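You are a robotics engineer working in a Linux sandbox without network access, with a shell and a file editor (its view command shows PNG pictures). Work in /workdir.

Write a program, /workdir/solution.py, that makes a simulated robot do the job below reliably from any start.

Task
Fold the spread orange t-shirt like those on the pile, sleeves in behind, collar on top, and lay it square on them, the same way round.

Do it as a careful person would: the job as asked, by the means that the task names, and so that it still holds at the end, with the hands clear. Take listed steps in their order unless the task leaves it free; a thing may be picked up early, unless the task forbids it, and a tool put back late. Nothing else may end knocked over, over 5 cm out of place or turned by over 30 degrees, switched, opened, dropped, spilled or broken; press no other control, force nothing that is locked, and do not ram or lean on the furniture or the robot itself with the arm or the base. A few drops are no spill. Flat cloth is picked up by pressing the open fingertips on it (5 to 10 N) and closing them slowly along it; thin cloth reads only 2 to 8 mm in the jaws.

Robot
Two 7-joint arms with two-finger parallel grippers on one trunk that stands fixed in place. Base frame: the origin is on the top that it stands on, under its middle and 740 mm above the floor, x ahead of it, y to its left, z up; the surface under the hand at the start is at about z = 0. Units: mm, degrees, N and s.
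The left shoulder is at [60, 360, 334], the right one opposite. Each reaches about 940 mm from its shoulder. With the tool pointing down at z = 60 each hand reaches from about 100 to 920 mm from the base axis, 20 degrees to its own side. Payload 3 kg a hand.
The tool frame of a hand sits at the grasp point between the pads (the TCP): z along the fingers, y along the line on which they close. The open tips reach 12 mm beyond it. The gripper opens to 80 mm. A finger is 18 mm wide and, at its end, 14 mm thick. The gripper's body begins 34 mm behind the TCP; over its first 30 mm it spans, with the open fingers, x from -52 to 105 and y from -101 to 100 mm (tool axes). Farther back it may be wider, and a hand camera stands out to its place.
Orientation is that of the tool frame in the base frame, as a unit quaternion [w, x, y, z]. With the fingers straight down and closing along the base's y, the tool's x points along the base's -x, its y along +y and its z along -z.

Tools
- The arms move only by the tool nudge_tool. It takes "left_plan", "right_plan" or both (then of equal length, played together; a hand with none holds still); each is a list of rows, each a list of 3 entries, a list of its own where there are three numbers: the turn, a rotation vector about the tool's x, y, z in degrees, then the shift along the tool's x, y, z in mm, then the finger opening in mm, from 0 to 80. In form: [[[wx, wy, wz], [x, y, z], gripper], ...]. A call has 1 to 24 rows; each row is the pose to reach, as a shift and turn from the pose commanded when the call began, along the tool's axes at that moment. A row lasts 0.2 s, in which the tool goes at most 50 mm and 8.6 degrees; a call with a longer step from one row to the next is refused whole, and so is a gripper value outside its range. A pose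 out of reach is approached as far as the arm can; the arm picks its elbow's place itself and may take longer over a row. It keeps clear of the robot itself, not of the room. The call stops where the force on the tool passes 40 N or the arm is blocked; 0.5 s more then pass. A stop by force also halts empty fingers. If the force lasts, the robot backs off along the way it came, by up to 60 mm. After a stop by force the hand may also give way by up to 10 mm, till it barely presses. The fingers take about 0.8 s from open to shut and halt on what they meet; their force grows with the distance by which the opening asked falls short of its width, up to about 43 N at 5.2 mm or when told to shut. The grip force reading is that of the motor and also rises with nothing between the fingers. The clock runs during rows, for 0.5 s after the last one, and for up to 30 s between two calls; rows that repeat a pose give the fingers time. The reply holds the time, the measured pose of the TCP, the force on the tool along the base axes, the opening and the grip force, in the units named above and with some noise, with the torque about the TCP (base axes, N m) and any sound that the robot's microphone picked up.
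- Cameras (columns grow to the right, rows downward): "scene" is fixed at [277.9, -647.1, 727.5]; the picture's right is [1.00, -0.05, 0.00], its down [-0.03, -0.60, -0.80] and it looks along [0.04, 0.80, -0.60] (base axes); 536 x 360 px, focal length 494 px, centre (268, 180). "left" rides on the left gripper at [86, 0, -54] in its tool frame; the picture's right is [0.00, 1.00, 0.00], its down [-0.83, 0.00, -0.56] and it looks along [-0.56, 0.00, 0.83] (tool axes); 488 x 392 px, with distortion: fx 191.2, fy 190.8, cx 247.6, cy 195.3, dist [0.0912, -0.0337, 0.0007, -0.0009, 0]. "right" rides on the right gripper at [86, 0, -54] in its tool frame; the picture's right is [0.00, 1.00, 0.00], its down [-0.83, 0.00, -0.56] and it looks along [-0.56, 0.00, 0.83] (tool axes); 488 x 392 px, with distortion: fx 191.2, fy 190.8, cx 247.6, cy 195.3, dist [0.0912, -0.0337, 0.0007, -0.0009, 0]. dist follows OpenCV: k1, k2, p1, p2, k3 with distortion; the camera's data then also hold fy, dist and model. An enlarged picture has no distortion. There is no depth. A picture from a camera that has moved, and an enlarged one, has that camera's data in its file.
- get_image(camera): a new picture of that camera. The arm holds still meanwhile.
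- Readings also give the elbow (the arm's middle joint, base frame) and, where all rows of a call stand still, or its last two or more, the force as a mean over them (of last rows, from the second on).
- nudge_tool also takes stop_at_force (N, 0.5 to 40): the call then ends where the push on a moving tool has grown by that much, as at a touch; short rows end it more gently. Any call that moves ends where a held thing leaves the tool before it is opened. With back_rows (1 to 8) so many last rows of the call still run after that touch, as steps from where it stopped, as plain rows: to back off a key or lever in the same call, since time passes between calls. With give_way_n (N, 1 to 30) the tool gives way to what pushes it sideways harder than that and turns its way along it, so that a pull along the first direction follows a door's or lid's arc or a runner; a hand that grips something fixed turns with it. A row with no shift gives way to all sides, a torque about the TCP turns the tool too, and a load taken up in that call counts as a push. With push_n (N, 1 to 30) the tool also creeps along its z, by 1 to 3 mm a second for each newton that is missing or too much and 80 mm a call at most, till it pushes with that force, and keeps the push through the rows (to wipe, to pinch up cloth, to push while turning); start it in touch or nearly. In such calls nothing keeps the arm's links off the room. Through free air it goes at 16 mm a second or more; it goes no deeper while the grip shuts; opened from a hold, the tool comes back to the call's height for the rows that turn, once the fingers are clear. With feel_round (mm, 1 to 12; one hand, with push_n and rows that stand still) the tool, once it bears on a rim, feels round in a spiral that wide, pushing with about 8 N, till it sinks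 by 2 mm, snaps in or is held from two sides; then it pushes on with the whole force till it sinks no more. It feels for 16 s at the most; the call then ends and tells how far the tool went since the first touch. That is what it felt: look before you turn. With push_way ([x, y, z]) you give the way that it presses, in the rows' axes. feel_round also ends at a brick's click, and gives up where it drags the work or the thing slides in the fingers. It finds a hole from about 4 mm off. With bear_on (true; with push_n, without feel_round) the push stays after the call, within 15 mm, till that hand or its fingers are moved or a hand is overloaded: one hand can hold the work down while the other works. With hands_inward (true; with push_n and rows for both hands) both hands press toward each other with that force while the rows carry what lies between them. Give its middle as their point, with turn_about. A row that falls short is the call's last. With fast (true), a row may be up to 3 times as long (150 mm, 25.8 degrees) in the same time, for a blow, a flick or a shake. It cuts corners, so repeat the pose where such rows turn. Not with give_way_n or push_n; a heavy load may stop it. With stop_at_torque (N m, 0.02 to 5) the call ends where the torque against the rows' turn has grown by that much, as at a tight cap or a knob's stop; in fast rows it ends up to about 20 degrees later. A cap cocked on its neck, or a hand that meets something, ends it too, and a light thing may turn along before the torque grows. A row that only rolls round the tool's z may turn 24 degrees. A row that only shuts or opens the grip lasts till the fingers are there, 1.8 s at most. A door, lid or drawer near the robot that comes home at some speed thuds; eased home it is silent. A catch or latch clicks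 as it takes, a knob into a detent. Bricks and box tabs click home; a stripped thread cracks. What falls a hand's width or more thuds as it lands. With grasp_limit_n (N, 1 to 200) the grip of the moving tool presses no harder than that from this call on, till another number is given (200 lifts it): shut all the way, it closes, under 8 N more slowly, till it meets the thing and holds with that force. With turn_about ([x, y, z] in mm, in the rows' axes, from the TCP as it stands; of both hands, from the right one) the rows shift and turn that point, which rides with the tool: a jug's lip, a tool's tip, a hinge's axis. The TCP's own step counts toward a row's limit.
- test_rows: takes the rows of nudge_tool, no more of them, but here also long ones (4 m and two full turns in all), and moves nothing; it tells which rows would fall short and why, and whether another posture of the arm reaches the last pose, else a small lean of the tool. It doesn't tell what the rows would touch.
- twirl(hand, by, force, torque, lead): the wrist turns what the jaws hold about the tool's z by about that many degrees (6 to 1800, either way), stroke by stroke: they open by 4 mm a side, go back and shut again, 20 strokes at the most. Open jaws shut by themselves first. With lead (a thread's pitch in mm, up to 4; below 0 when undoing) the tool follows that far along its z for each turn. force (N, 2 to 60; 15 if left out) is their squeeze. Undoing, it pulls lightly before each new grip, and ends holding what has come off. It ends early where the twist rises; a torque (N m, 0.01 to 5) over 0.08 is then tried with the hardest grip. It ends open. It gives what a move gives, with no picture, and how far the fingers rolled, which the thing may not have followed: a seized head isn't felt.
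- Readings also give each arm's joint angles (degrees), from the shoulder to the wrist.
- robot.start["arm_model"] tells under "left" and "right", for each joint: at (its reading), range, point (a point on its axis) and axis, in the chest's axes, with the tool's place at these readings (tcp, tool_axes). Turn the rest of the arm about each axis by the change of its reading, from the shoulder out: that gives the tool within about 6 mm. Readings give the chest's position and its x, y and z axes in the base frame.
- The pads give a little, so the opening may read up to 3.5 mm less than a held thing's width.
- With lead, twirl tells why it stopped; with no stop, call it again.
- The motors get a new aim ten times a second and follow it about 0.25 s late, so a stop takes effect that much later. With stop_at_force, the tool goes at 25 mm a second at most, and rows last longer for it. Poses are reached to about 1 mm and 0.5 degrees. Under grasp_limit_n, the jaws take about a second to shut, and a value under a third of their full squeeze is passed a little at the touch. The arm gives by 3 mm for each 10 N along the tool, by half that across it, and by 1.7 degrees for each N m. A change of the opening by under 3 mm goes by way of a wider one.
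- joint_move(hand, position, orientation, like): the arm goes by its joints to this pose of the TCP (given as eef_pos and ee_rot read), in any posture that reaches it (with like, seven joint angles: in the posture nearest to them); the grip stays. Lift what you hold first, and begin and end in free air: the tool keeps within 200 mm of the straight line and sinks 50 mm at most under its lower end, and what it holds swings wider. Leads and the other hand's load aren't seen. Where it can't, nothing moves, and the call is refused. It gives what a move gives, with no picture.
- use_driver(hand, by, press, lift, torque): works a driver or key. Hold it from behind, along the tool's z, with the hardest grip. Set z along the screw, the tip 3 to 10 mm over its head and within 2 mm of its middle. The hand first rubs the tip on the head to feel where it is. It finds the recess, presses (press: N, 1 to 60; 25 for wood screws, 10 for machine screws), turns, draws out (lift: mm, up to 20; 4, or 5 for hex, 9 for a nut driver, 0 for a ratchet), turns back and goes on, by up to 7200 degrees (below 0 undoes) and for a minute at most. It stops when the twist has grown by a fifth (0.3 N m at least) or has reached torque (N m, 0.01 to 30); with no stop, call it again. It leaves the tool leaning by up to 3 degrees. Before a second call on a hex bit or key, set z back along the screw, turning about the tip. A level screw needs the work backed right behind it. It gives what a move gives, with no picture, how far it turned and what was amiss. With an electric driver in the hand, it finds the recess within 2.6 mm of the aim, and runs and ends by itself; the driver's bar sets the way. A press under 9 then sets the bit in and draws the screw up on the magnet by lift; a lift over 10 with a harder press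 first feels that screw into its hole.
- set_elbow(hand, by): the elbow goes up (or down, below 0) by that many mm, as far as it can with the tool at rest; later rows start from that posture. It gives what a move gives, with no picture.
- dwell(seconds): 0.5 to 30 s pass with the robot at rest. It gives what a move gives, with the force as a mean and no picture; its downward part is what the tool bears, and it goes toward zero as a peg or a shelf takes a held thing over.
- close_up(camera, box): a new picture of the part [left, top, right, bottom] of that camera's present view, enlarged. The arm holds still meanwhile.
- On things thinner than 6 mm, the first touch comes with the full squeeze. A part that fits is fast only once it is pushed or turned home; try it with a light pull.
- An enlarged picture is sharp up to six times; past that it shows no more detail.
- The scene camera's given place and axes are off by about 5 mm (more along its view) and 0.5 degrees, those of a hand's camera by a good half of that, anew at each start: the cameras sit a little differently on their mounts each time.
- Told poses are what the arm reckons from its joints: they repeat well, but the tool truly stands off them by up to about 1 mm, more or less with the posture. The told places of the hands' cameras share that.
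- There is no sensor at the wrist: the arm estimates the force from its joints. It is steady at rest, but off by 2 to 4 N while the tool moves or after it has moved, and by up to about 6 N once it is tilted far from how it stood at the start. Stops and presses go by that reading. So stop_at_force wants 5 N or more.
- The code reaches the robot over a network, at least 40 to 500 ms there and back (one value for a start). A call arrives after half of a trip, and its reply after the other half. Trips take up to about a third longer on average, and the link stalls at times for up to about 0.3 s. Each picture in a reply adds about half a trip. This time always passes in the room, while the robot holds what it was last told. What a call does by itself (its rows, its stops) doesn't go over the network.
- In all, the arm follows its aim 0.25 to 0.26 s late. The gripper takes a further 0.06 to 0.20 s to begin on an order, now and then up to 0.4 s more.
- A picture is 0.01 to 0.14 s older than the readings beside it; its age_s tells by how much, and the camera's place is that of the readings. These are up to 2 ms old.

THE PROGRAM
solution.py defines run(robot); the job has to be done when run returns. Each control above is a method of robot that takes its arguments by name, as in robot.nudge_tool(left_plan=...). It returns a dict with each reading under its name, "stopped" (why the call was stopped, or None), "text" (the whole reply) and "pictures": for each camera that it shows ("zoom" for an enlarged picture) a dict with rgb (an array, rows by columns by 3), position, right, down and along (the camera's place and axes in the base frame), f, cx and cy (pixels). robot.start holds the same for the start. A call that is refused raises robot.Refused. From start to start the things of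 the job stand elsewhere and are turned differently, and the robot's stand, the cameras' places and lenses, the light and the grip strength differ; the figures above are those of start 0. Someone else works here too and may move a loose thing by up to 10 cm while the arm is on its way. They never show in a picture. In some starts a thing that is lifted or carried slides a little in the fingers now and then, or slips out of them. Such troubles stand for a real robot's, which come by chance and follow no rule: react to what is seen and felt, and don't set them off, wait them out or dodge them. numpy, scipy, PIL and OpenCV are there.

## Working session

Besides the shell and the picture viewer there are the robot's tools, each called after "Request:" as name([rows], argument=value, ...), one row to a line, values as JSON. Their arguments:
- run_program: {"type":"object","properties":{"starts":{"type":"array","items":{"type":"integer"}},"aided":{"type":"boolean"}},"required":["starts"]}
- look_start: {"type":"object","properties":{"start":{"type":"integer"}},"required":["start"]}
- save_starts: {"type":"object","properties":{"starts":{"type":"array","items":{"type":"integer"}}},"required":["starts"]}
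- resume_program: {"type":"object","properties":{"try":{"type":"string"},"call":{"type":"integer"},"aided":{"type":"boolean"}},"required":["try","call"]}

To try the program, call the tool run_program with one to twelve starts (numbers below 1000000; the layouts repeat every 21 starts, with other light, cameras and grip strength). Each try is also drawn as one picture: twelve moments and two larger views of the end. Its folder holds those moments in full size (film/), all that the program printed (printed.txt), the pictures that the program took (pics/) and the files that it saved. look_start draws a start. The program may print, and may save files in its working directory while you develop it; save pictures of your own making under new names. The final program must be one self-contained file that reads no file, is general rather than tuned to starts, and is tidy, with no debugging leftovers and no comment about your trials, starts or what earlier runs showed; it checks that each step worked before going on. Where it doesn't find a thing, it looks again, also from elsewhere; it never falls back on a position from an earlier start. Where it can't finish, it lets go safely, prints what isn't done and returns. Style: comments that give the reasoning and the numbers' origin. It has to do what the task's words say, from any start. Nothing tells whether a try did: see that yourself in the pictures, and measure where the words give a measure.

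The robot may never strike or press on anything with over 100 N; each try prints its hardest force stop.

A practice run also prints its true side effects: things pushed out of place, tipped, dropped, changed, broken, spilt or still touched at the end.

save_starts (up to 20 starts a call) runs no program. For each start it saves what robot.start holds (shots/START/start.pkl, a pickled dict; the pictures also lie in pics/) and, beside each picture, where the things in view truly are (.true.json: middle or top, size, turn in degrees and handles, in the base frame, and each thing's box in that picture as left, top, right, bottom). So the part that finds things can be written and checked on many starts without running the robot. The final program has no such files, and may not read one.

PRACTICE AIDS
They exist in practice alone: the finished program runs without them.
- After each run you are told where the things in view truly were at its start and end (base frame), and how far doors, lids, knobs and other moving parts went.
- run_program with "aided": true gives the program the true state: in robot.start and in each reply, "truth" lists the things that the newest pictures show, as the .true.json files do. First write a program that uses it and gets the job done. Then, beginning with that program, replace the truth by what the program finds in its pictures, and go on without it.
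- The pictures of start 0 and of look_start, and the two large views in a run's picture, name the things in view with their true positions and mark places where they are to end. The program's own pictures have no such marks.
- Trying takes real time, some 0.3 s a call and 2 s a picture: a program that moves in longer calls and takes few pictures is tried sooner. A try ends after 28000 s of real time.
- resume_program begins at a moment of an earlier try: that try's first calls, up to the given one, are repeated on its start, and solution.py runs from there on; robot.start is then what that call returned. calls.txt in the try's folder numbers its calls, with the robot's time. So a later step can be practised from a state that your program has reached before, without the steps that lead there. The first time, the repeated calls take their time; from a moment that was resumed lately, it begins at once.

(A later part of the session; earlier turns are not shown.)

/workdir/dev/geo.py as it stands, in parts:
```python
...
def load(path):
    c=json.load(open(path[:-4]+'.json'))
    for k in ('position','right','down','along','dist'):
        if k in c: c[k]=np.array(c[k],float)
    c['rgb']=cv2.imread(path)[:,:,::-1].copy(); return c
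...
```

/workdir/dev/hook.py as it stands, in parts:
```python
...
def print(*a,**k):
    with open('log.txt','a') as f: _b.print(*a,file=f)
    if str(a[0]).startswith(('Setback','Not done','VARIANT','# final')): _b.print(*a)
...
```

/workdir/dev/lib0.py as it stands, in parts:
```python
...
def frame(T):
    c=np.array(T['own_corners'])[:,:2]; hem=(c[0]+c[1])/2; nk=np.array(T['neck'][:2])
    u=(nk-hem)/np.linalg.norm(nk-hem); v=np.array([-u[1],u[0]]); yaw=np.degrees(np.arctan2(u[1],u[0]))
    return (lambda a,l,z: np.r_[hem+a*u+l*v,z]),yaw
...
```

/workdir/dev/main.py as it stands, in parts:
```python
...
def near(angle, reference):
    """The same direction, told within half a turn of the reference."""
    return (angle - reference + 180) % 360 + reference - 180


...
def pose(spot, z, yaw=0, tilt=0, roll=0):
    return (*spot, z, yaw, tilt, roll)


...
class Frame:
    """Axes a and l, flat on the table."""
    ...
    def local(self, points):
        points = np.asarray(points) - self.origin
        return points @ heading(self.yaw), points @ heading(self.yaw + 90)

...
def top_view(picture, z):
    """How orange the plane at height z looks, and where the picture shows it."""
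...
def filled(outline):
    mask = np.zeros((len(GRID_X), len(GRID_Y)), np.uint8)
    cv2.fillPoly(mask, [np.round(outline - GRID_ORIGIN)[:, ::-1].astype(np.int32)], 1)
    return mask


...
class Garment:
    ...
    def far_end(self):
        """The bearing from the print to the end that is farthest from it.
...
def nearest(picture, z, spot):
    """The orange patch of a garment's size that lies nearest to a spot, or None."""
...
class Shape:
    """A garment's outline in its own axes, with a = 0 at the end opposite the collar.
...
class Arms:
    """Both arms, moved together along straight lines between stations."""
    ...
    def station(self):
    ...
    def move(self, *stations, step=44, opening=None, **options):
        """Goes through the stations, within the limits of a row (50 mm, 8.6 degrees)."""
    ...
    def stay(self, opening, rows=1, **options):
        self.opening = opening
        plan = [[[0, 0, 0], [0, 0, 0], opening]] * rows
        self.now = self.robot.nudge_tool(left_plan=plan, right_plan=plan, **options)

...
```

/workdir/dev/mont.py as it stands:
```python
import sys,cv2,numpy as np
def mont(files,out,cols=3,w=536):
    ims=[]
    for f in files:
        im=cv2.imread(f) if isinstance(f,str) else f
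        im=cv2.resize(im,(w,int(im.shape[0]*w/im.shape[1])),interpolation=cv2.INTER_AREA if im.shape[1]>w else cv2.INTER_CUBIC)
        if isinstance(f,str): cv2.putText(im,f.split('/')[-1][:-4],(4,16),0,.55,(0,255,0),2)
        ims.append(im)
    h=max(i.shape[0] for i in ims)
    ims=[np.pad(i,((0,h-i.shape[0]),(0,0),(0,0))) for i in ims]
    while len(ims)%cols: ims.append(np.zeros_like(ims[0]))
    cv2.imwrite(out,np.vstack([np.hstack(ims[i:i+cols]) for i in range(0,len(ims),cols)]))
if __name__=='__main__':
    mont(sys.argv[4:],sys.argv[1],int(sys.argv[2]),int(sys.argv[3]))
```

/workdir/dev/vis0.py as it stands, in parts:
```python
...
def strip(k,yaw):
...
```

View /workdir/dev/m.png

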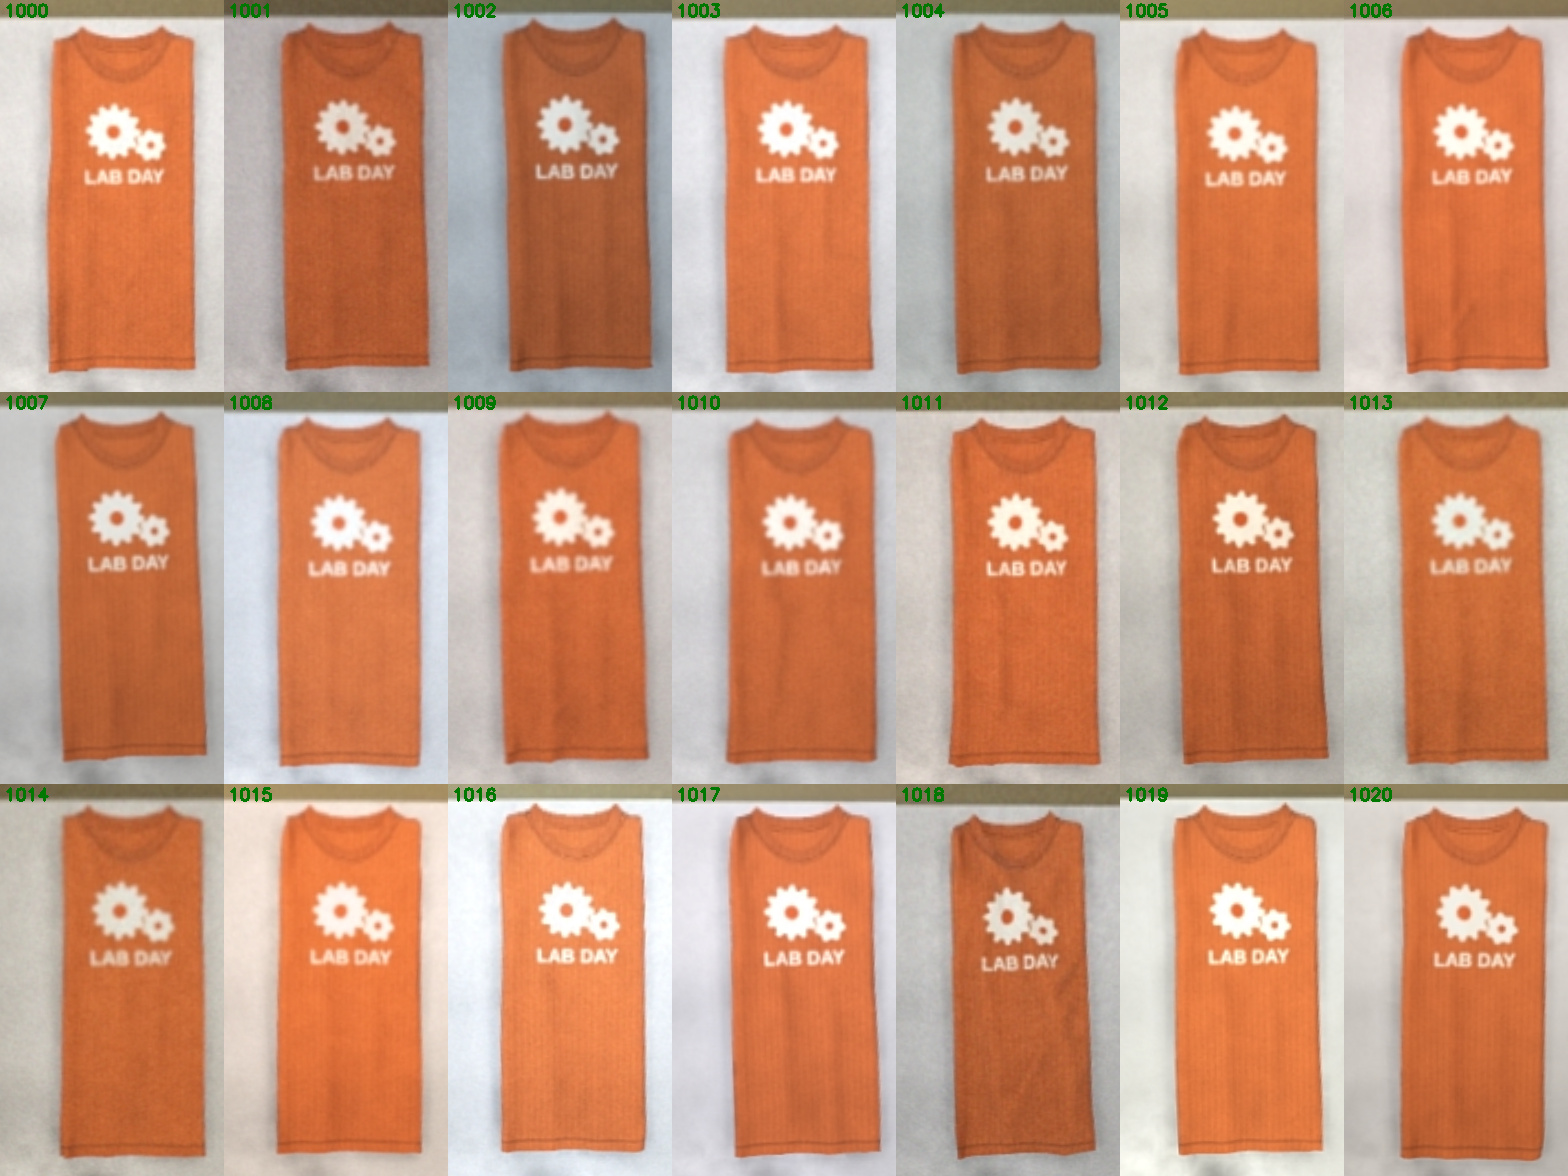

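```bash
cd /workdir && cp solution.py dev/final_v5.py && cat > solution.py <<'E'
def run(robot):
    s = robot.start
    print(s['text'][:1800])
    for c in ('scene', 'left', 'right'):
        robot.get_image(camera=c)
E
```

```text
(no output)
```

Request:
resume_program(try="037_start1018", call=44, aided=true)

```text
start 1018: the program ran to its end; ended at 94 s after 3 calls; force stops 0; side effects: lab tee is still touched; picture: runs/038_start1018/film.png
truly, at the start (base frame, mm): spread orange t-shirt middle [343.0, -13.0, 2.0], its own corners (two of the hem, then the upper outer ends) [[75.0, 157.0, 2.0], [93.0, -207.0, 3.0], [483.0, -280.0, 3.0], [456.0, 268.0, 3.0]], the middle of its top edge [567.0, -2.0, 2.0], 100% lying open; folded orange t-shirt middle [437.0, 446.0, 31.0], turned 91.0 degrees; folded orange t-shirt middle [440.0, 442.0, 10.0], turned 89.0 degrees
truly, at the end (base frame, mm): spread orange t-shirt middle [394.0, -123.0, 66.0], its own corners (two of the hem, then the upper outer ends) [[136.0, -121.0, 114.0], [142.0, -85.0, 2.0], [515.0, 6.0, 3.0], [516.0, -114.0, 18.0]], the middle of its top edge [611.0, -133.0, 99.0], 32% lying open
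t: 92.8
left_eef_pos: [144.1, -130.5, 192.5]
left_ee_rot: [-0.045, 0.0, 0.999, -0.001]
left_contact_force: [-0.5, 1.2, -0.7]
left_torque: [0.07, -0.1, 0.03]
left_width: 2.3
left_grasp_force: 10.9
left_joint angles: [37.7, 5.3, 41.3, 136.4, 2.5, 40.6, 77.1]
left_elbow: [99.0, 261.2, 642.8]
right_eef_pos: [582.4, -132.1, 191.7]
right_ee_rot: [0.0, -0.002, 1.0, -0.001]
right_contact_force: [-0.4, 0.9, 0.3]
right_torque: [-0.17, 0.08, 0.07]
right_width: 3.5
right_grasp_force: 34.9
right_joint angles: [1.4, 15.4, 22.7, 122.0, -8.7, 44.1, 29.4]
right_elbow: [217.0, -324.0, 618.1]
left joints allow a turn about the tool's z of: [330.0, -40.0]
right joints allow a turn about the tool's z of: [90.0, -270.0]
chest position: [-0.1, 0.0, 333.9]
chest axes: [[1.0, -0.0001, 0.0], [0.0001, 1.0, 0.0], [0.0, 0.0, 1.0]]
```

Request:
resume_program(try="037_start1018", call=45, aided=true)

```text
start 1018: the program ran to its end; ended at 98 s after 3 calls; force stops 0; side effects: lab tee is still touched; picture: runs/039_start1018/film.png
truly, at the start (base frame, mm): spread orange t-shirt middle [343.0, -13.0, 2.0], its own corners (two of the hem, then the upper outer ends) [[75.0, 157.0, 2.0], [93.0, -207.0, 3.0], [483.0, -280.0, 3.0], [456.0, 268.0, 3.0]], the middle of its top edge [567.0, -2.0, 2.0], 100% lying open; folded orange t-shirt middle [437.0, 446.0, 31.0], turned 91.0 degrees; folded orange t-shirt middle [440.0, 442.0, 10.0], turned 89.0 degrees
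truly, at the end (base frame, mm): spread orange t-shirt middle [395.0, -55.0, 10.0], its own corners (two of the hem, then the upper outer ends) [[136.0, -24.0, 3.0], [142.0, -85.0, 2.0], [515.0, 20.0, 1.0], [516.0, -92.0, 5.0]], the middle of its top edge [612.0, -38.0, 2.0], 51% lying open; folded orange t-shirt middle [440.0, 442.0, 10.0], turned 89.0 degrees
t: 96.7
left_eef_pos: [142.6, 36.4, 28.4]
left_ee_rot: [-0.047, -0.001, 0.999, 0.002]
left_contact_force: [0.7, -1.9, 0.8]
left_torque: [0.38, -0.04, -0.02]
left_width: 2.3
left_grasp_force: 10.9
left_joint angles: [46.8, 16.1, 21.2, 163.6, -14.0, 3.7, 81.4]
left_elbow: [149.0, 222.2, 615.8]
right_eef_pos: [582.9, 35.9, 28.7]
right_ee_rot: [0.002, -0.001, 1.0, 0.002]
right_contact_force: [-1.1, 1.5, 2.7]
right_torque: [-0.24, -0.06, 0.16]
right_width: 3.5
right_grasp_force: 34.9
right_joint angles: [20.5, 46.2, 17.6, 100.2, -21.2, 36.7, 50.1]
right_elbow: [316.0, -238.0, 496.1]
left joints allow a turn about the tool's z of: [330.0, -90.0]
right joints allow a turn about the tool's z of: [110.0, -280.0]
chest position: [-0.1, 0.0, 333.9]
chest axes: [[1.0, 0.0, 0.0], [0.0, 1.0, 0.0], [0.0, 0.0, 1.0]]
```

```bash
cd /workdir && cp dev/final_v5.py solution.py && ls -t runs | head -3 && for d in $(ls -t runs | head -2); do ls runs/$d/pics | grep png; done
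```

```text
039_start1018
038_start1018
037_start1015
062_scene.png
063_left.png
064_right.png
059_scene.png
060_left.png
061_right.png
```

```bash
cd /workdir && python3 dev/mont.py dev/m.png 3 536 runs/038_start1018/pics/*.png runs/039_start1018/pics/*.png
```

```text
(no output)
```

View /workdir/dev/m.png

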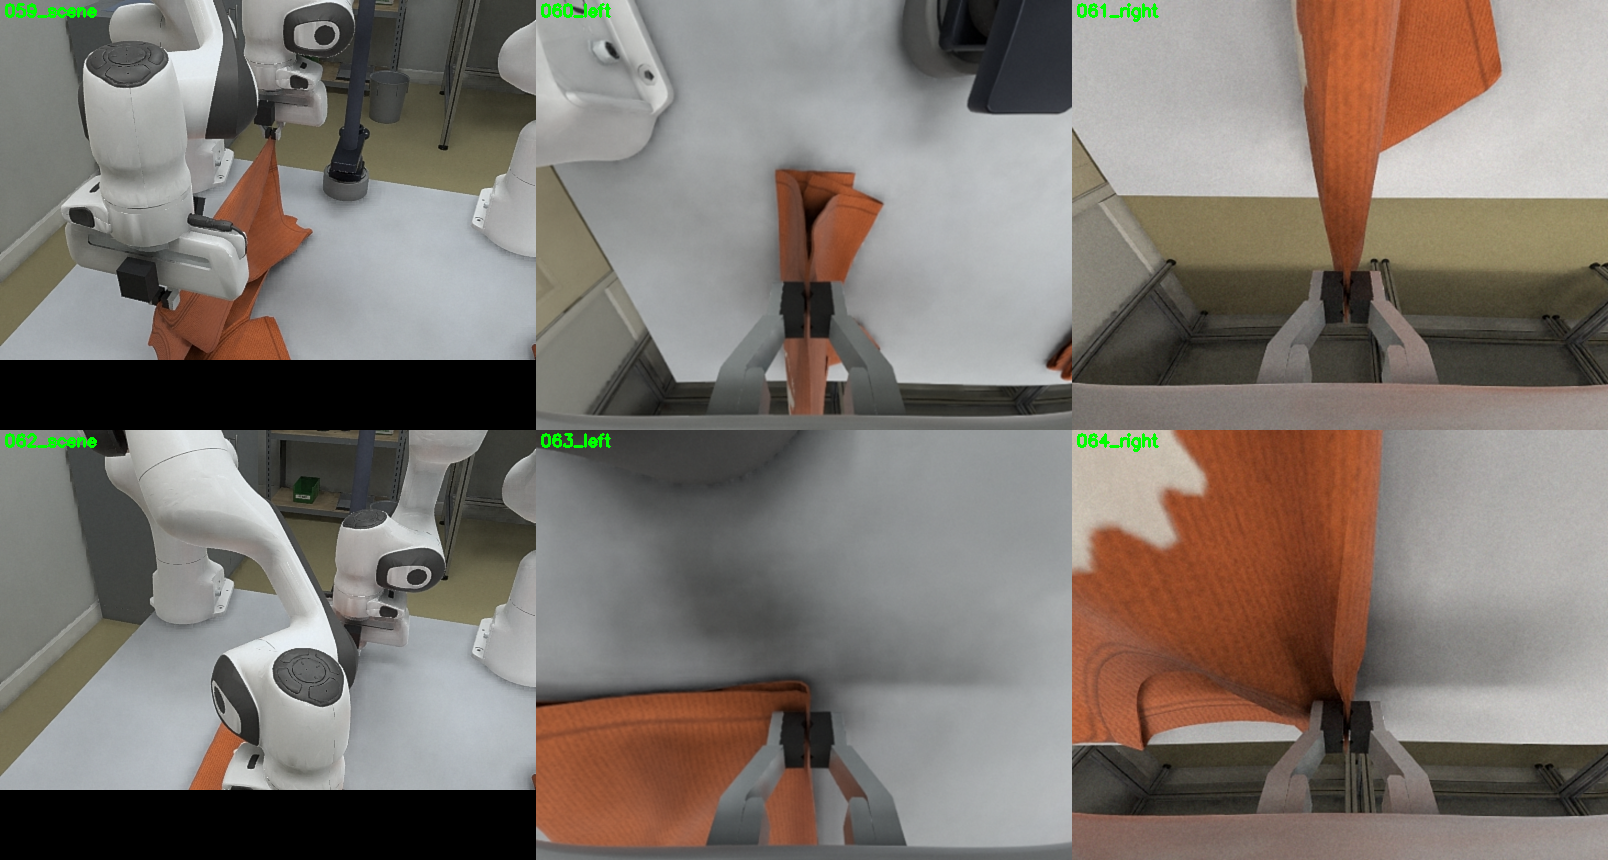

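```bash
cd /workdir && for f in runs/03[0-5]_start*/log.txt; do echo "$f: $(grep -P '^\[\d+\] rows=1 P' $f | grep -oP 'w[\d.]+ g[\d.]+' | tr '\n' ' ')"; done | head -60; sed -n 28,62p runs/035_start411/log.txt | cut -c1-230
```

```text
runs/030_start411/log.txt: w7.8 g2.0 w7.8 g2.2 w4.2 g20.4 w4.8 g3.1 w8.0 g15.6 w8.7 g19.7 
runs/030_start412/log.txt: w3.6 g28.9 w3.6 g8.2 w4.0 g25.8 w3.6 g28.7 w7.4 g22.4 w7.2 g24.1 
runs/030_start413/log.txt: w3.6 g32.1 w3.0 g29.2 w3.3 g32.3 w4.2 g9.1 w7.2 g19.3 w7.5 g23.9 
runs/030_start414/log.txt: w3.8 g26.5 w4.5 g3.3 w4.9 g7.9 w4.5 g4.6 w7.0 g29.6 w7.2 g20.8 
runs/030_start415/log.txt: w3.8 g32.3 w3.5 g10.8 w3.5 g31.9 w4.3 g4.7 w6.8 g25.8 w7.8 g24.3 
runs/030_start416/log.txt: w4.0 g13.4 w3.0 g31.5 w3.4 g33.0 w3.5 g30.7 w7.0 g34.0 w6.7 g34.3 
runs/030_start417/log.txt: w3.0 g37.8 w3.4 g38.0 w5.1 g5.6 w3.8 g31.0 w7.0 g32.2 w8.7 g37.2 
runs/030_start418/log.txt: w4.3 g9.6 w3.6 g32.4 w3.5 g35.8 w3.6 g22.9 w7.6 g26.3 w8.3 g25.0 
runs/030_start419/log.txt: w3.2 g37.7 w3.6 g38.0 w3.4 g38.2 w4.4 g5.7 w6.8 g30.4 w7.0 g25.7 
runs/030_start422/log.txt: w4.4 g16.0 w6.5 g3.4 w3.9 g23.1 w3.9 g19.5 w7.3 g14.3 w8.6 g17.8 
runs/030_start427/log.txt: w3.6 g34.4 w3.3 g16.2 w3.3 g38.5 w3.3 g36.1 w6.9 g27.3 w7.5 g13.6 
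runs/030_start428/log.txt: w4.8 g8.3 w3.0 g43.1 w4.4 g7.4 w4.4 g10.5 w7.4 g13.7 w6.7 g32.3 
runs/031_start411/log.txt: 
runs/032_start411/log.txt: w4.2 g19.7 w7.6 g2.5 w26.4 g0.9 w16.5 g0.3 w8.6 g10.8 w8.2 g15.6 
runs/032_start412/log.txt: w3.6 g28.7 w3.6 g8.0 w3.6 g27.7 w3.6 g28.8 w8.2 g18.5 w8.4 g23.7 
runs/032_start413/log.txt: w3.6 g32.1 w3.6 g31.8 w5.1 g5.0 w4.5 g8.4 w7.5 g22.2 w7.2 g24.4 
runs/032_start422/log.txt: w3.9 g23.0 w6.5 g3.4 w3.9 g23.1 w3.4 g18.1 w7.3 g17.0 w8.6 g20.8 
runs/032_start427/log.txt: w3.3 g41.7 w3.0 g30.1 w3.3 g42.3 w3.9 g8.2 w6.9 g28.4 w6.9 g32.6 
runs/032_start428/log.txt: w4.8 g8.3 w3.3 g18.3 w4.4 g8.3 w4.4 g7.6 w6.7 g33.6 w6.3 g36.1 
runs/032_start429/log.txt: w3.8 g8.6 w3.0 g42.0 w3.5 g42.1 w5.0 g5.4 w7.0 g34.4 w7.8 g39.4 
runs/032_start430/log.txt: w3.5 g34.7 w3.8 g8.7 w3.5 g36.0 w3.5 g35.6 w6.8 g28.7 w7.0 g27.8 
runs/032_start431/log.txt: w3.7 g30.8 w3.1 g25.9 w5.1 g5.6 w3.4 g25.7 w7.8 g22.6 w8.2 g20.0 
runs/032_start436/log.txt: w3.4 g39.8 w3.1 g35.4 w2.6 g39.9 w3.6 g26.8 w7.3 g31.5 w7.3 g32.0 
runs/032_start439/log.txt: w5.0 g7.0 w3.2 g42.7 w3.4 g41.8 w3.2 g42.5 w8.0 g41.9 w6.6 g37.3 
runs/032_start441/log.txt: w3.6 g38.6 w3.0 g40.0 w3.6 g32.9 w3.6 g40.2 w6.4 g32.4 w6.8 g27.5 
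runs/033_start427/log.txt: 
runs/034_start411/log.txt: 
runs/034_start427/log.txt: 
runs/035_start376/log.txt: 
runs/035_start411/log.txt: 
runs/035_start427/log.txt: 
VARIANT 44 low z 16.1 F -0/0 | z 15.5 F 7/8 | z 15.4 F 6/8
[24] rows=3  t=33.3 real=231  | [146, 44, 108] F-1.5 w35.7 g0.1 J[22, -10, 60, 166, 36, 24, 47] | [539, 43, 107] F-0.5 w35.7 g0.0 J[26, 32, 14, 110, -12, 40, 48]
[25] rows=3  t=34.8 real=236  | [148, 44, 18] F-1.8 w35.7 g0.1 J[47, 19, 16, 163, -28, 1, 91] | [540, 45, 19] F0.4 w35.7 g0.0 J[28, 43, 12, 107, -14, 32, 50]
[26] rows=8  t=36.5 real=256 stopped in row 6 (left hand): the force on the tool changed by as much as was asked; the commanded pose now lies on the row's line, as far along as the tool got | [148, 43, 16] F-1.6 w35.7 g0.0 J[48, 1
[27] rows=3 P t=38.0 real=275  | [147, 44, 16] F3.9 w35.7 g0.0 J[49, 19, 14, 163, -28, 1, 91] | [540, 45, 15] F8.4 w35.7 g0.0 J[29, 43, 11, 107, -14, 31, 50]
[28] rows=3 P t=39.2 real=289  | [147, 44, 16] F3.7 w35.7 g0.2 J[49, 19, 14, 163, -28, 1, 91] | [540, 45, 15] F7.2 w35.7 g0.1 J[29, 43, 11, 107, -14, 31, 50]
VARIANT 44 feel z 18.0 F -2/0 | z 16.1 F -2/1 | z 15.5 F 4/8 | z 15.5 F 4/7
[29] rows=3  t=40.8 real=297  | [147, 52, 107] F-2.3 w35.7 g0.0 J[18, -13, 64, 167, 41, 25, 43] | [539, 52, 106] F-0.6 w35.7 g0.1 J[28, 33, 14, 109, -12, 40, 48]
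[30] rows=3  t=42.6 real=302  | [147, 52, 18] F-1.2 w35.7 g0.0 J[46, 18, 16, 164, -28, 1, 90] | [540, 52, 18] F-0.9 w35.7 g0.0 J[30, 44, 11, 106, -14, 32, 50]
[31] rows=3 P t=43.8 real=314  | [147, 51, 15] F8.3 w35.7 g0.5 J[49, 19, 14, 164, -28, 0, 90] | [541, 53, 15] F8.4 w35.7 g0.1 J[30, 44, 11, 105, -14, 32, 50]
[32] rows=3 P t=45.0 real=327  | [147, 51, 15] F12.9 w35.9 g0.3 J[49, 19, 14, 164, -28, 0, 90] | [541, 53, 15] F6.8 w35.7 g0.0 J[30, 44, 11, 105, -14, 32, 50]
VARIANT 52 old z 18.1 F -1/-1 | z 15.4 F 8/8 | z 15.2 F 13/7
[33] rows=3  t=46.8 real=342  | [147, 53, 108] F-1.3 w35.7 g0.1 J[15, -15, 68, 167, 45, 27, 40] | [539, 51, 106] F-2.1 w35.7 g0.1 J[28, 33, 14, 109, -11, 40, 48]
[34] rows=3  t=48.9 real=349  | [147, 52, 16] F0.1 w35.7 g0.0 J[48, 19, 15, 164, -30, 0, 92] | [541, 52, 16] F-1.0 w35.9 g0.1 J[30, 44, 10, 105, -14, 32, 50]
[35] rows=3 P t=50.2 real=366  | [147, 52, 16] F1.2 w35.7 g0.0 J[49, 19, 14, 164, -30, 0, 92] | [541, 53, 15] F6.7 w35.5 g0.1 J[30, 44, 11, 105, -14, 32, 49]
[36] rows=3 P t=51.4 real=381  | [147, 52, 16] F3.1 w35.7 g0.1 J[49, 19, 14, 164, -30, 0, 92] | [541, 53, 15] F7.9 w35.5 g0.0 J[30, 44, 11, 105, -14, 32, 49]
VARIANT 52 low z 16.2 F 0/-1 | z 15.9 F 1/7 | z 15.6 F 3/8
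[37] rows=3  t=53.2 real=392  | [147, 53, 107] F-2.9 w35.7 g0.2 J[13, -15, 70, 166, 47, 27, 39] | [539, 52, 105] F-1.5 w35.7 g0.0 J[29, 33, 13, 109, -11, 40, 48]
[38] rows=3  t=55.3 real=397  | [148, 52, 18] F-0.1 w35.7 g0.1 J[45, 19, 17, 164, -31, 1, 92] | [540, 52, 18] F-0.5 w35.7 g0.1 J[30, 43, 10, 106, -13, 32, 49]
[39] rows=8  t=57.4 real=421 stopped in row 7 (left hand): the force on the tool changed by as much as was asked; the commanded pose now lies on the row's line, as far along as the tool got | [147, 52, 16] F-0.1 w35.7 g0.1 J[47, 1
[40] rows=3 P t=58.6 real=433  | [147, 51, 15] F9.2 w35.7 g0.0 J[48, 19, 14, 164, -32, 0, 93] | [541, 53, 15] F7.0 w35.7 g0.0 J[30, 44, 10, 106, -13, 32, 49]
[41] rows=3 P t=59.8 real=447  | [147, 51, 15] F8.3 w35.7 g0.3 J[48, 19, 15, 164, -32, 0, 93] | [541, 53, 15] F7.1 w35.7 g0.1 J[30, 44, 10, 106, -13, 32, 49]
VARIANT 52 feel z 17.9 F -0/-0 | z 16.1 F -0/0 | z 15.3 F 9/7 | z 15.4 F 8/7
[42] rows=2  t=61.2 real=456  | [146, 52, 73] F-1.8 w35.7 g0.2 J[7, 4, 64, 168, 5, 11, 67] | [540, 53, 70] F-1.6 w35.7 g0.1 J[29, 37, 12, 108, -12, 37, 48]
```

```bash
cd /workdir && for s in 412 413 422 427 428 429 430 431 436 439 441; do echo == $s; grep -P '^\[' runs/032_start$s/log.txt | grep -v truth | awk '/rows=1 P/{c++; if(c==2){n=3}} n>0{print; n--}' | sed -E 's/J\[[^]]*\]//g; s/real=[0-9]+//' | cut -c1-150; done; cat > solution.py <<'E'
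def run(robot):
    s = robot.start
    print(s['text'][:1800])
    for c in ('left', 'right'):
        robot.get_image(camera=c)
E
```

```text
== 412
[42] rows=1 P t=81.8   | [148, 31, 15] F5.3 w3.6 g27.7  | [593, 30, 15] F7.0 w3.6 g28.8 
[43] rows=11  t=84.7   | [146, -136, 194] F-0.8 w3.6 g27.7  | [592, -139, 194] F0.6 w3.6 g28.5 
[44] rows=15  t=88.6   | [146, 36, 29] F-2.4 w3.6 g27.7  | [593, 32, 28] F1.9 w3.6 g29.1 
== 413
[44] rows=1 P t=95.3   | [148, 27, 15] F6.6 w5.1 g5.0  | [588, 36, 14] F6.7 w4.5 g8.4 
[45] rows=11  t=98.6   | [150, -135, 191] F0.6 w5.1 g3.8  | [592, -128, 190] F0.0 w4.2 g8.1 
[46] rows=15  t=102.5   | [146, 31, 28] F1.1 w5.1 g3.5  | [589, 38, 28] F2.6 w4.2 g8.0 
== 422
[43] rows=1 P t=82.7   | [145, 38, 15] F5.6 w3.9 g23.1  | [580, 41, 15] F6.0 w3.4 g18.1 
[44] rows=10  t=85.4   | [144, -118, 184] F0.6 w3.9 g22.8  | [580, -116, 184] F0.2 w3.4 g18.1 
[45] rows=14  t=88.8   | [144, 43, 27] F0.6 w3.9 g23.3  | [580, 45, 28] F0.9 w3.4 g18.1 
== 427
[42] rows=1 P t=88.8  stopped in row 1 (left hand): the force on the tool passed its limit at 40 N (the readings are from after the stop); the command
[43] rows=11  t=91.8   | [143, -118, 190] F-4.0 w3.3 g41.7  | [578, -128, 189] F0.0 w3.9 g8.2 
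[44] rows=14  t=95.3   | [147, 46, 28] F-0.2 w3.3 g41.8  | [582, 36, 28] F-1.5 w3.9 g8.1 
== 428
[44] rows=1 P t=83.3   | [149, 40, 15] F7.1 w4.4 g8.3  | [584, 39, 15] F7.1 w4.4 g7.6 
[45] rows=11  t=86.2   | [147, -117, 188] F-0.5 w4.1 g7.6  | [583, -122, 187] F0.5 w4.4 g6.5 
[46] rows=14  t=89.6   | [146, 45, 28] F2.2 w4.1 g8.4  | [584, 40, 28] F-0.4 w4.4 g6.9 
== 429
[42] rows=1 P t=83.9   | [146, 34, 16] F2.2 w3.5 g42.1  | [579, 38, 14] F7.9 w5.0 g5.4 
[43] rows=10  t=86.6   | [146, -123, 186] F-2.0 w3.5 g42.1  | [580, -121, 185] F-1.5 w4.5 g4.3 
[44] rows=14  t=90.1   | [144, 38, 28] F0.0 w3.5 g42.4  | [579, 40, 27] F0.0 w4.5 g4.7 
== 430
[42] rows=1 P t=85.4   | [148, 40, 15] F4.9 w3.5 g36.0  | [584, 32, 15] F7.6 w3.5 g35.6 
[43] rows=11  t=88.5   | [143, -119, 188] F-1.0 w3.5 g35.7  | [581, -129, 188] F-1.1 w3.5 g36.0 
[44] rows=14  t=92.1   | [147, 43, 28] F-2.3 w3.5 g36.3  | [584, 35, 28] F-0.7 w3.5 g35.4 
== 431
[44] rows=1 P t=79.6   | [146, 31, 15] F5.8 w5.1 g5.6  | [586, 32, 15] F7.3 w3.4 g25.7 
[45] rows=11  t=82.4   | [145, -134, 193] F-1.4 w4.8 g5.5  | [586, -133, 192] F0.6 w3.4 g25.7 
[46] rows=15  t=86.0   | [144, 36, 28] F1.5 w4.8 g5.4  | [587, 34, 27] F1.9 w3.4 g25.4 
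== 436
[43] rows=1 P t=78.8   | [147, 31, 16] F7.2 w2.6 g39.9  | [586, 34, 14] F6.8 w3.6 g26.8 
[44] rows=11  t=81.6   | [147, -132, 192] F-0.2 w2.6 g40.0  | [587, -130, 192] F-3.6 w3.6 g26.8 
[45] rows=15  t=85.2   | [145, 36, 28] F0.9 w2.6 g40.9  | [587, 35, 27] F1.3 w3.6 g26.8 
== 439
[42] rows=1 P t=78.0   | [144, 36, 15] F7.5 w3.4 g41.8  | [586, 34, 15] F7.7 w3.2 g42.5 
[43] rows=11  t=80.7   | [142, -126, 191] F-0.5 w3.4 g40.3  | [584, -130, 190] F-0.2 w3.2 g42.7 
[44] rows=14  t=84.1   | [143, 38, 27] F1.1 w3.4 g40.8  | [588, 37, 28] F2.1 w3.2 g42.6 
== 441
[45] rows=1 P t=75.0   | [147, 38, 15] F6.5 w3.6 g32.9  | [586, 34, 15] F7.8 w3.6 g40.2 
[46] rows=11  t=77.8   | [144, -124, 190] F0.7 w3.6 g32.8  | [585, -128, 190] F-1.1 w3.6 g40.0 
[47] rows=14  t=81.2   | [145, 42, 28] F0.2 w3.6 g32.9  | [588, 36, 28] F1.2 w3.6 g40.0 
```

Request:
resume_program(try="037_start1018", call=43, aided=true)

```text
start 1018: the program ran to its end; ended at 91 s after 2 calls; force stops 0; side effects: lab tee is still touched; picture: runs/040_start1018/film.png
truly, at the start (base frame, mm): spread orange t-shirt middle [343.0, -13.0, 2.0], its own corners (two of the hem, then the upper outer ends) [[75.0, 157.0, 2.0], [93.0, -207.0, 3.0], [483.0, -280.0, 3.0], [456.0, 268.0, 3.0]], the middle of its top edge [567.0, -2.0, 2.0], 100% lying open; folded orange t-shirt middle [437.0, 446.0, 31.0], turned 91.0 degrees; folded orange t-shirt middle [440.0, 442.0, 10.0], turned 89.0 degrees
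truly, at the end (base frame, mm): spread orange t-shirt middle [389.0, -27.0, 5.0], its own corners (two of the hem, then the upper outer ends) [[127.0, 97.0, 10.0], [134.0, -93.0, 1.0], [516.0, 5.0, 1.0], [518.0, 196.0, 2.0]], the middle of its top edge [611.0, -44.0, 2.0], 73% lying open; folded orange t-shirt middle [440.0, 442.0, 10.0], turned 89.0 degrees
t: 89.8
left_eef_pos: [145.4, 31.7, 14.7]
left_ee_rot: [-0.045, 0.0, 0.999, -0.002]
left_contact_force: [0.6, 4.2, 21.8]
left_torque: [0.25, 0.03, 0.01]
left_width: 2.3
left_grasp_force: 11.1
left_joint angles: [52.6, 19.5, 15.3, 162.0, -14.5, 1.0, 81.6]
left_elbow: [152.0, 204.2, 604.8]
right_eef_pos: [581.5, 33.2, 14.7]
right_ee_rot: [0.002, 0.003, 1.0, 0.0]
right_contact_force: [1.1, 1.6, 7.2]
right_torque: [-0.12, 0.11, 0.03]
right_width: 3.5
right_grasp_force: 34.9
right_joint angles: [21.0, 47.5, 16.8, 100.0, -21.7, 35.5, 50.8]
right_elbow: [319.0, -235.0, 489.1]
left joints allow a turn about the tool's z of: [330.0, -90.0]
right joints allow a turn about the tool's z of: [110.0, -280.0]
chest position: [-0.1, 0.0, 333.9]
chest axes: [[1.0, 0.0, 0.0001], [0.0, 1.0, 0.0001], [-0.0001, -0.0001, 1.0]]
```

```bash
cd /workdir && cp dev/final_v5.py solution.py
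```

```text
(no output)
```

```bash
cd /workdir && cat > dev/edges.py <<'E'
import sys,glob,cv2,numpy as np
sys.path.insert(0,'/workdir/dev')
from geo import *
import main as M
for d in sys.argv[1:]:
    fs=sorted(glob.glob(d+'/pics/*_right.png'))[3:]
    half=strip=None
    for f in fs:
        c=load(f)
        g=M.nearest(c,4,np.array([340,-30.]))
        if g is None or g.logo is None: continue
        yaw=M.near(g.far_end()+180,0)
        _,l=M.Frame(g.logo,yaw).local(g.outline)
        ro,lo=np.array([-l.min(),l.max()])>207/2+50
        if not ro and lo: half=M.Shape(g,yaw,0); hc=c; hg=g
        if not ro and not lo and half is not None: strip=g; sc=c; break
    if strip is None: continue
    a,l=half.frame.local(strip.outline)
    R=[l[abs(a-x)<1.5].min() for x in (30,150,300,420)]; L=[l[abs(a-x)<1.5].max() for x in (30,150,300,420)]
    def logo_w(c,g):
        s,_=M.top_view(c,4); ins=cv2.erode(M.filled(g.outline),np.ones((15,15)))>0
        w=np.argwhere(ins&(s<M.ORANGE))+M.GRID_ORIGIN
        return half.frame.local(w)[1].std()
    print(d[5:],'flap',round(half.l.max()-203),'right',np.round(R).astype(int),'left',np.round(L).astype(int),'logo l',round(half.logo[1]),'->',round(half.frame.local(strip.logo)[1]),'logo width ratio',round(logo_w(sc,strip)/logo_w(hc,hg),3),'a',round(a.min()),round(a.max()-half.length))
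E
python3 dev/edges.py runs/03[67]_start* runs/027_start* runs/032_start*
```

```text
036_start1000 flap 167 right [ 8 10 13 15] left [214 217 215 215] logo l 96 -> 112 logo width ratio 0.998 a 0 0
036_start1001 flap 171 right [ 7  8 12 12] left [209 211 211 213] logo l 100 -> 112 logo width ratio 0.997 a 0 -1
036_start1002 flap 174 right [17 16 17 15] left [215 215 213 215] logo l 100 -> 116 logo width ratio 1.0 a 3 -1
036_start1003 flap 173 right [12 15 15 16] left [217 217 215 218] logo l 101 -> 117 logo width ratio 1.006 a 3 -1
036_start1004 flap 172 right [ 9 10 13 13] left [212 213 213 215] logo l 100 -> 112 logo width ratio 1.004 a -1 -1
036_start1005 flap 169 right [14 15 15 12] left [212 214 212 212] logo l 100 -> 116 logo width ratio 1.002 a -2 -3
036_start1006 flap 170 right [11 14 16 15] left [211 216 215 216] logo l 102 -> 118 logo width ratio 0.99 a -2 -1
036_start1007 flap 170 right [ 6  7 13 16] left [208 210 208 212] logo l 101 -> 113 logo width ratio 0.999 a 1 3
036_start1008 flap 171 right [18 17 17 15] left [216 217 214 213] logo l 101 -> 116 logo width ratio 1.009 a 1 1
036_start1009 flap 174 right [13 13 17 19] left [216 218 216 218] logo l 100 -> 117 logo width ratio 1.007 a -1 0
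036_start1010 flap 168 right [12 11 12 10] left [222 218 215 215] logo l 100 -> 115 logo width ratio 1.015 a 1 1
036_start1011 flap 172 right [12 13 14 14] left [224 218 217 220] logo l 101 -> 115 logo width ratio 1.0 a 2 1
037_start1012 flap 170 right [ 8 14 17 17] left [214 214 213 215] logo l 100 -> 112 logo width ratio 0.99 a 1 0
037_start1013 flap 173 right [15 15 15 15] left [214 215 214 216] logo l 102 -> 118 logo width ratio 0.999 a 1 1
037_start1014 flap 181 right [12 11 12 11] left [217 213 209 208] logo l 104 -> 113 logo width ratio 1.005 a 1 -4
037_start1015 flap 173 right [ 7  9 13 15] left [212 214 213 213] logo l 100 -> 112 logo width ratio 1.007 a 3 2
037_start1016 flap 165 right [ 9 10 11 13] left [212 212 209 212] logo l 94 -> 106 logo width ratio 0.994 a 3 1
037_start1017 flap 174 right [ 7  7 11 11] left [211 213 211 212] logo l 101 -> 111 logo width ratio 0.997 a -1 3
037_start1018 flap 169 right [ 8 14 20 23] left [204 206 208 210] logo l 100 -> 116 logo width ratio 0.93 a 3 4
037_start1019 flap 171 right [ 8 11 15 16] left [211 215 214 218] logo l 100 -> 114 logo width ratio 1.001 a 0 2
037_start1020 flap 175 right [16 16 14 13] left [218 218 215 216] logo l 102 -> 115 logo width ratio 0.995 a -1 -2
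027_start399 flap 169 right [ 8 10 14 14] left [211 213 211 213] logo l 101 -> 114 logo width ratio 1.007 a 0 -1
027_start400 flap 169 right [11 12 11 11] left [216 217 215 217] logo l 99 -> 112 logo width ratio 0.996 a 1 -3
027_start401 flap 170 right [12 10 11 13] left [220 217 216 216] logo l 99 -> 114 logo width ratio 0.992 a -1 -1
027_start402 flap 160 right [14 16 16 16] left [215 214 213 217] logo l 91 -> 109 logo width ratio 0.986 a -2 -3
027_start403 flap 168 right [ 9 10 13 12] left [211 211 209 212] logo l 99 -> 113 logo width ratio 1.004 a -1 1
027_start404 flap 170 right [15 16 17 16] left [214 215 213 214] logo l 99 -> 114 logo width ratio 1.001 a 0 0
027_start405 flap 171 right [15 15 17 19] left [219 215 212 215] logo l 99 -> 117 logo width ratio 0.951 a 3 -1
027_start406 flap 173 right [14 14 13 12] left [222 219 214 213] logo l 99 -> 113 logo width ratio 0.998 a -1 -2
027_start407 flap 163 right [10 13 15 14] left [207 209 208 213] logo l 97 -> 111 logo width ratio 0.999 a 0 0
027_start408 flap 166 right [13 13 11  9] left [225 220 217 217] logo l 97 -> 108 logo width ratio 0.991 a 0 -2
027_start409 flap 173 right [ 8  9 15 17] left [213 215 216 218] logo l 102 -> 116 logo width ratio 0.996 a -2 1
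027_start410 flap 171 right [ 6  9 15 17] left [209 211 212 215] logo l 102 -> 115 logo width ratio 1.006 a -2 0
032_start411 flap 168 right [12 14 14 13] left [212 212 210 212] logo l 98 -> 113 logo width ratio 1.001 a -3 -1
032_start412 flap 174 right [15 15 18 15] left [218 218 216 217] logo l 101 -> 117 logo width ratio 0.989 a 2 -3
032_start413 flap 170 right [14 15 18 18] left [216 217 214 216] logo l 101 -> 117 logo width ratio 0.99 a 0 -2
032_start422 flap 163 right [ 6 12 16 18] left [211 214 213 215] logo l 93 -> 109 logo width ratio 0.988 a -1 2
032_start427 flap 167 right [15 15 17 17] left [218 213 209 211] logo l 99 -> 114 logo width ratio 1.008 a -1 -2
032_start428 flap 166 right [15 16 16 12] left [216 217 216 218] logo l 97 -> 114 logo width ratio 0.991 a -3 -3
032_start429 flap 166 right [ 8 12 17 15] left [217 215 212 214] logo l 99 -> 113 logo width ratio 0.974 a 1 -1
032_start430 flap 167 right [18 16 17 18] left [212 213 211 212] logo l 99 -> 116 logo width ratio 1.005 a 0 3
032_start431 flap 172 right [ 7 10 14 15] left [212 213 211 214] logo l 102 -> 115 logo width ratio 1.0 a 1 0
032_start436 flap 172 right [ 7 10 12 12] left [215 217 214 216] logo l 103 -> 115 logo width ratio 0.999 a 0 1
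032_start439 flap 171 right [10 16 17 18] left [215 219 216 218] logo l 98 -> 115 logo width ratio 0.976 a 0 1
032_start441 flap 169 right [12 13 13 14] left [213 218 217 217] logo l 100 -> 115 logo width ratio 0.991 a 0 1
```

```bash
cd /workdir && for f in runs/032_start*/log.txt runs/030_start*/log.txt; do grep truth $f | tail -1 | cut -c1-200; done; cat dev/final_v5.py > solution.py; cat >> solution.py <<'E'

def run(robot):
    print(robot.start.get('truth'))
    l=robot.close_up(camera='left', box=[150, 10, 350, 240]); print(l.get('truth'))
    A=Arms(robot); A.stay(80); l=A.station()[0]
    A.move([l,pose((437,120),200,90,-20)],[l,pose((437,235),112,90,-33)]); robot.close_up(camera='right', box=[114, 180, 374, 262])
E
```

```text
[91]   truth left [446.0, 447.0, 53.0] 77.0 [[316.0, 390.0, 54.0], [319.0, 477.0, 53.0], [394.0, 425.0, 48.0], [409.0, 480.0, 55.0]] [335.0, 443.0, 57.0]
[93]   truth left [443.0, 448.0, 54.0] 76.0 [[311.0, 413.0, 50.0], [319.0, 495.0, 51.0], [406.0, 442.0, 47.0], [416.0, 485.0, 54.0]] [325.0, 447.0, 51.0]
[95]   truth left [447.0, 445.0, 53.0] 74.0 [[321.0, 404.0, 56.0], [322.0, 494.0, 51.0], [407.0, 413.0, 55.0], [391.0, 469.0, 50.0]] [333.0, 451.0, 48.0]
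[93]   truth left [442.0, 445.0, 53.0] 76.0 [[312.0, 363.0, 51.0], [315.0, 486.0, 56.0], [394.0, 454.0, 47.0], [402.0, 473.0, 60.0]] [328.0, 454.0, 55.0]
[92]   truth left [446.0, 451.0, 54.0] 80.0 [[316.0, 395.0, 47.0], [317.0, 480.0, 52.0], [390.0, 469.0, 49.0], [414.0, 494.0, 56.0]] [330.0, 450.0, 55.0]
[97]   truth left [449.0, 446.0, 53.0] 83.0 [[320.0, 374.0, 52.0], [320.0, 490.0, 52.0], [397.0, 466.0, 51.0], [411.0, 472.0, 63.0]] [337.0, 447.0, 58.0]
[81]   truth left [447.0, 444.0, 54.0] 76.0 [[320.0, 400.0, 51.0], [326.0, 476.0, 55.0], [396.0, 443.0, 47.0], [403.0, 452.0, 54.0]] [333.0, 447.0, 57.0]
[90]   truth left [442.0, 444.0, 53.0] 80.0 [[312.0, 377.0, 49.0], [321.0, 472.0, 52.0], [388.0, 432.0, 52.0], [394.0, 475.0, 56.0]] [329.0, 436.0, 55.0]
[84]   truth left [446.0, 446.0, 53.0] 78.0 [[311.0, 381.0, 57.0], [321.0, 479.0, 55.0], [413.0, 426.0, 46.0], [408.0, 491.0, 55.0]] [331.0, 448.0, 58.0]
[94]   truth left [448.0, 447.0, 53.0] 79.0 [[323.0, 396.0, 49.0], [321.0, 489.0, 51.0], [402.0, 458.0, 49.0], [397.0, 439.0, 67.0]] [332.0, 450.0, 55.0]
[95]   truth left [446.0, 447.0, 54.0] 82.0 [[317.0, 391.0, 53.0], [319.0, 493.0, 56.0], [395.0, 430.0, 48.0], [403.0, 466.0, 59.0]] [329.0, 453.0, 57.0]
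[97]   truth left [448.0, 450.0, 53.0] 80.0 [[318.0, 377.0, 52.0], [320.0, 493.0, 54.0], [397.0, 460.0, 48.0], [406.0, 473.0, 66.0]] [333.0, 455.0, 56.0]
[88]   truth left [450.0, 439.0, 53.0] 78.0 [[322.0, 398.0, 53.0], [319.0, 470.0, 52.0], [412.0, 414.0, 47.0], [407.0, 465.0, 54.0]] [338.0, 430.0, 54.0]
[91]   truth left [447.0, 460.0, 53.0] 74.0 [[322.0, 426.0, 52.0], [325.0, 505.0, 52.0], [408.0, 453.0, 46.0], [392.0, 482.0, 56.0]] [333.0, 460.0, 55.0]
[92]   truth left [450.0, 431.0, 53.0] 75.0 [[326.0, 386.0, 52.0], [327.0, 461.0, 52.0], [420.0, 397.0, 52.0], [394.0, 448.0, 50.0]] [334.0, 434.0, 53.0]
[88]   truth left [448.0, 447.0, 53.0] 76.0 [[321.0, 413.0, 53.0], [326.0, 494.0, 53.0], [404.0, 455.0, 46.0], [391.0, 472.0, 57.0]] [331.0, 452.0, 55.0]
[88]   truth left [446.0, 450.0, 53.0] 78.0 [[316.0, 368.0, 54.0], [322.0, 486.0, 52.0], [400.0, 444.0, 46.0], [407.0, 486.0, 55.0]] [329.0, 453.0, 51.0]
[88]   truth left [447.0, 447.0, 54.0] 78.0 [[316.0, 375.0, 51.0], [317.0, 497.0, 51.0], [418.0, 411.0, 46.0], [413.0, 488.0, 59.0]] [332.0, 452.0, 53.0]
[91]   truth left [450.0, 447.0, 54.0] 77.0 [[326.0, 402.0, 51.0], [319.0, 491.0, 51.0], [420.0, 408.0, 53.0], [407.0, 480.0, 53.0]] [336.0, 451.0, 56.0]
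[89]   truth left [449.0, 447.0, 53.0] 75.0 [[322.0, 407.0, 55.0], [326.0, 492.0, 52.0], [412.0, 405.0, 56.0], [397.0, 471.0, 54.0]] [334.0, 454.0, 49.0]
[89]   truth left [446.0, 453.0, 55.0] 78.0 [[319.0, 419.0, 54.0], [318.0, 498.0, 51.0], [411.0, 437.0, 47.0], [399.0, 479.0, 57.0]] [330.0, 458.0, 53.0]
[90]   truth left [439.0, 449.0, 54.0] 78.0 [[305.0, 372.0, 50.0], [314.0, 489.0, 51.0], [391.0, 457.0, 47.0], [399.0, 476.0, 58.0]] [326.0, 460.0, 52.0]
[104]   truth left [448.0, 448.0, 54.0] 85.0 [[313.0, 364.0, 56.0], [317.0, 489.0, 52.0], [396.0, 460.0, 49.0], [418.0, 480.0, 59.0]] [332.0, 448.0, 57.0]
[93]   truth left [446.0, 445.0, 54.0] 85.0 [[320.0, 373.0, 51.0], [320.0, 470.0, 51.0], [390.0, 453.0, 48.0], [401.0, 470.0, 62.0]] [331.0, 443.0, 56.0]
```

Request:
resume_program(try="037_start1018", call=93, aided=true)

```text
start 1018: the program ran to its end; ended at 204 s after 4 calls; force stops 0; side effects: none; picture: runs/041_start1018/film.png
truly, at the start (base frame, mm): spread orange t-shirt middle [343.0, -13.0, 2.0], its own corners (two of the hem, then the upper outer ends) [[75.0, 157.0, 2.0], [93.0, -207.0, 3.0], [483.0, -280.0, 3.0], [456.0, 268.0, 3.0]], the middle of its top edge [567.0, -2.0, 2.0], 100% lying open; folded orange t-shirt middle [437.0, 446.0, 31.0], turned 91.0 degrees; folded orange t-shirt middle [440.0, 442.0, 10.0], turned 89.0 degrees
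truly, at the end (base frame, mm): spread orange t-shirt middle [452.0, 457.0, 56.0], its own corners (two of the hem, then the upper outer ends) [[327.0, 401.0, 45.0], [321.0, 535.0, 51.0], [398.0, 423.0, 47.0], [420.0, 479.0, 65.0]], the middle of its top edge [340.0, 455.0, 55.0], 27% lying open; folded orange t-shirt middle [437.0, 446.0, 31.0], turned 91.0 degrees; folded orange t-shirt middle [440.0, 442.0, 10.0], turned 89.0 degrees
[{'name': 'spread orange t-shirt', 'centre': [452.0, 457.0, 56.0], 'corners': [[545.0, 541.0, 68.0], [326.0, 545.0, 50.0], [326.0, 346.0, 41.0], [549.0, 350.0, 62.0]], 'top_z': 84.0, 'own_corners': [[327.0, 401.0, 45.0], [321.0, 535.0, 51.0], [398.0, 423.0, 47.0], [420.0, 479.0, 65.0]], 'lies_open': 0.27, 'neck': [340.0, 455.0, 55.0]}, {'name': 'folded orange t-shirt', 'centre': [437.0, 446.0, 31.0], 'size': [215.0, 244.0, 21.0], 'yaw': 91.0, 'tilt': 0, 'foot_top_z': [21.0, 41.0]}, {'name': 'folded orange t-shirt', 'centre': [440.0, 442.0, 10.0], 'size': [215.0, 244.0, 21.0], 'yaw': 89.0, 'tilt': 0, 'foot_top_z': [-2.0, 22.0]}]
[{'name': 'spread orange t-shirt', 'centre': [452.0, 457.0, 56.0], 'corners': [[545.0, 541.0, 68.0], [326.0, 545.0, 50.0], [326.0, 346.0, 41.0], [549.0, 350.0, 62.0]], 'top_z': 84.0, 'own_corners': [[327.0, 401.0, 45.0], [321.0, 535.0, 51.0], [398.0, 423.0, 47.0], [420.0, 479.0, 65.0]], 'lies_open': 0.27, 'neck': [340.0, 455.0, 55.0]}, {'name': 'folded orange t-shirt', 'centre': [437.0, 446.0, 31.0], 'size': [215.0, 244.0, 21.0], 'yaw': 91.0, 'tilt': 0, 'foot_top_z': [21.0, 41.0]}, {'name': 'folded orange t-shirt', 'centre': [440.0, 442.0, 10.0], 'size': [215.0, 244.0, 21.0], 'yaw': 89.0, 'tilt': 0, 'foot_top_z': [-2.0, 22.0]}]
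```

```bash
cd /workdir && cp dev/final_v5.py solution.py; ls runs/041*/pics
```

```text
121_left.json
121_left.png
122_zoom.json
122_zoom.png
126_zoom.json
126_zoom.png
```

```bash
cd /workdir && python3 dev/mont.py dev/m.png 2 760 runs/041_start1018/pics/122_zoom.png runs/041_start1018/pics/126_zoom.png
```

```text
(no output)
```

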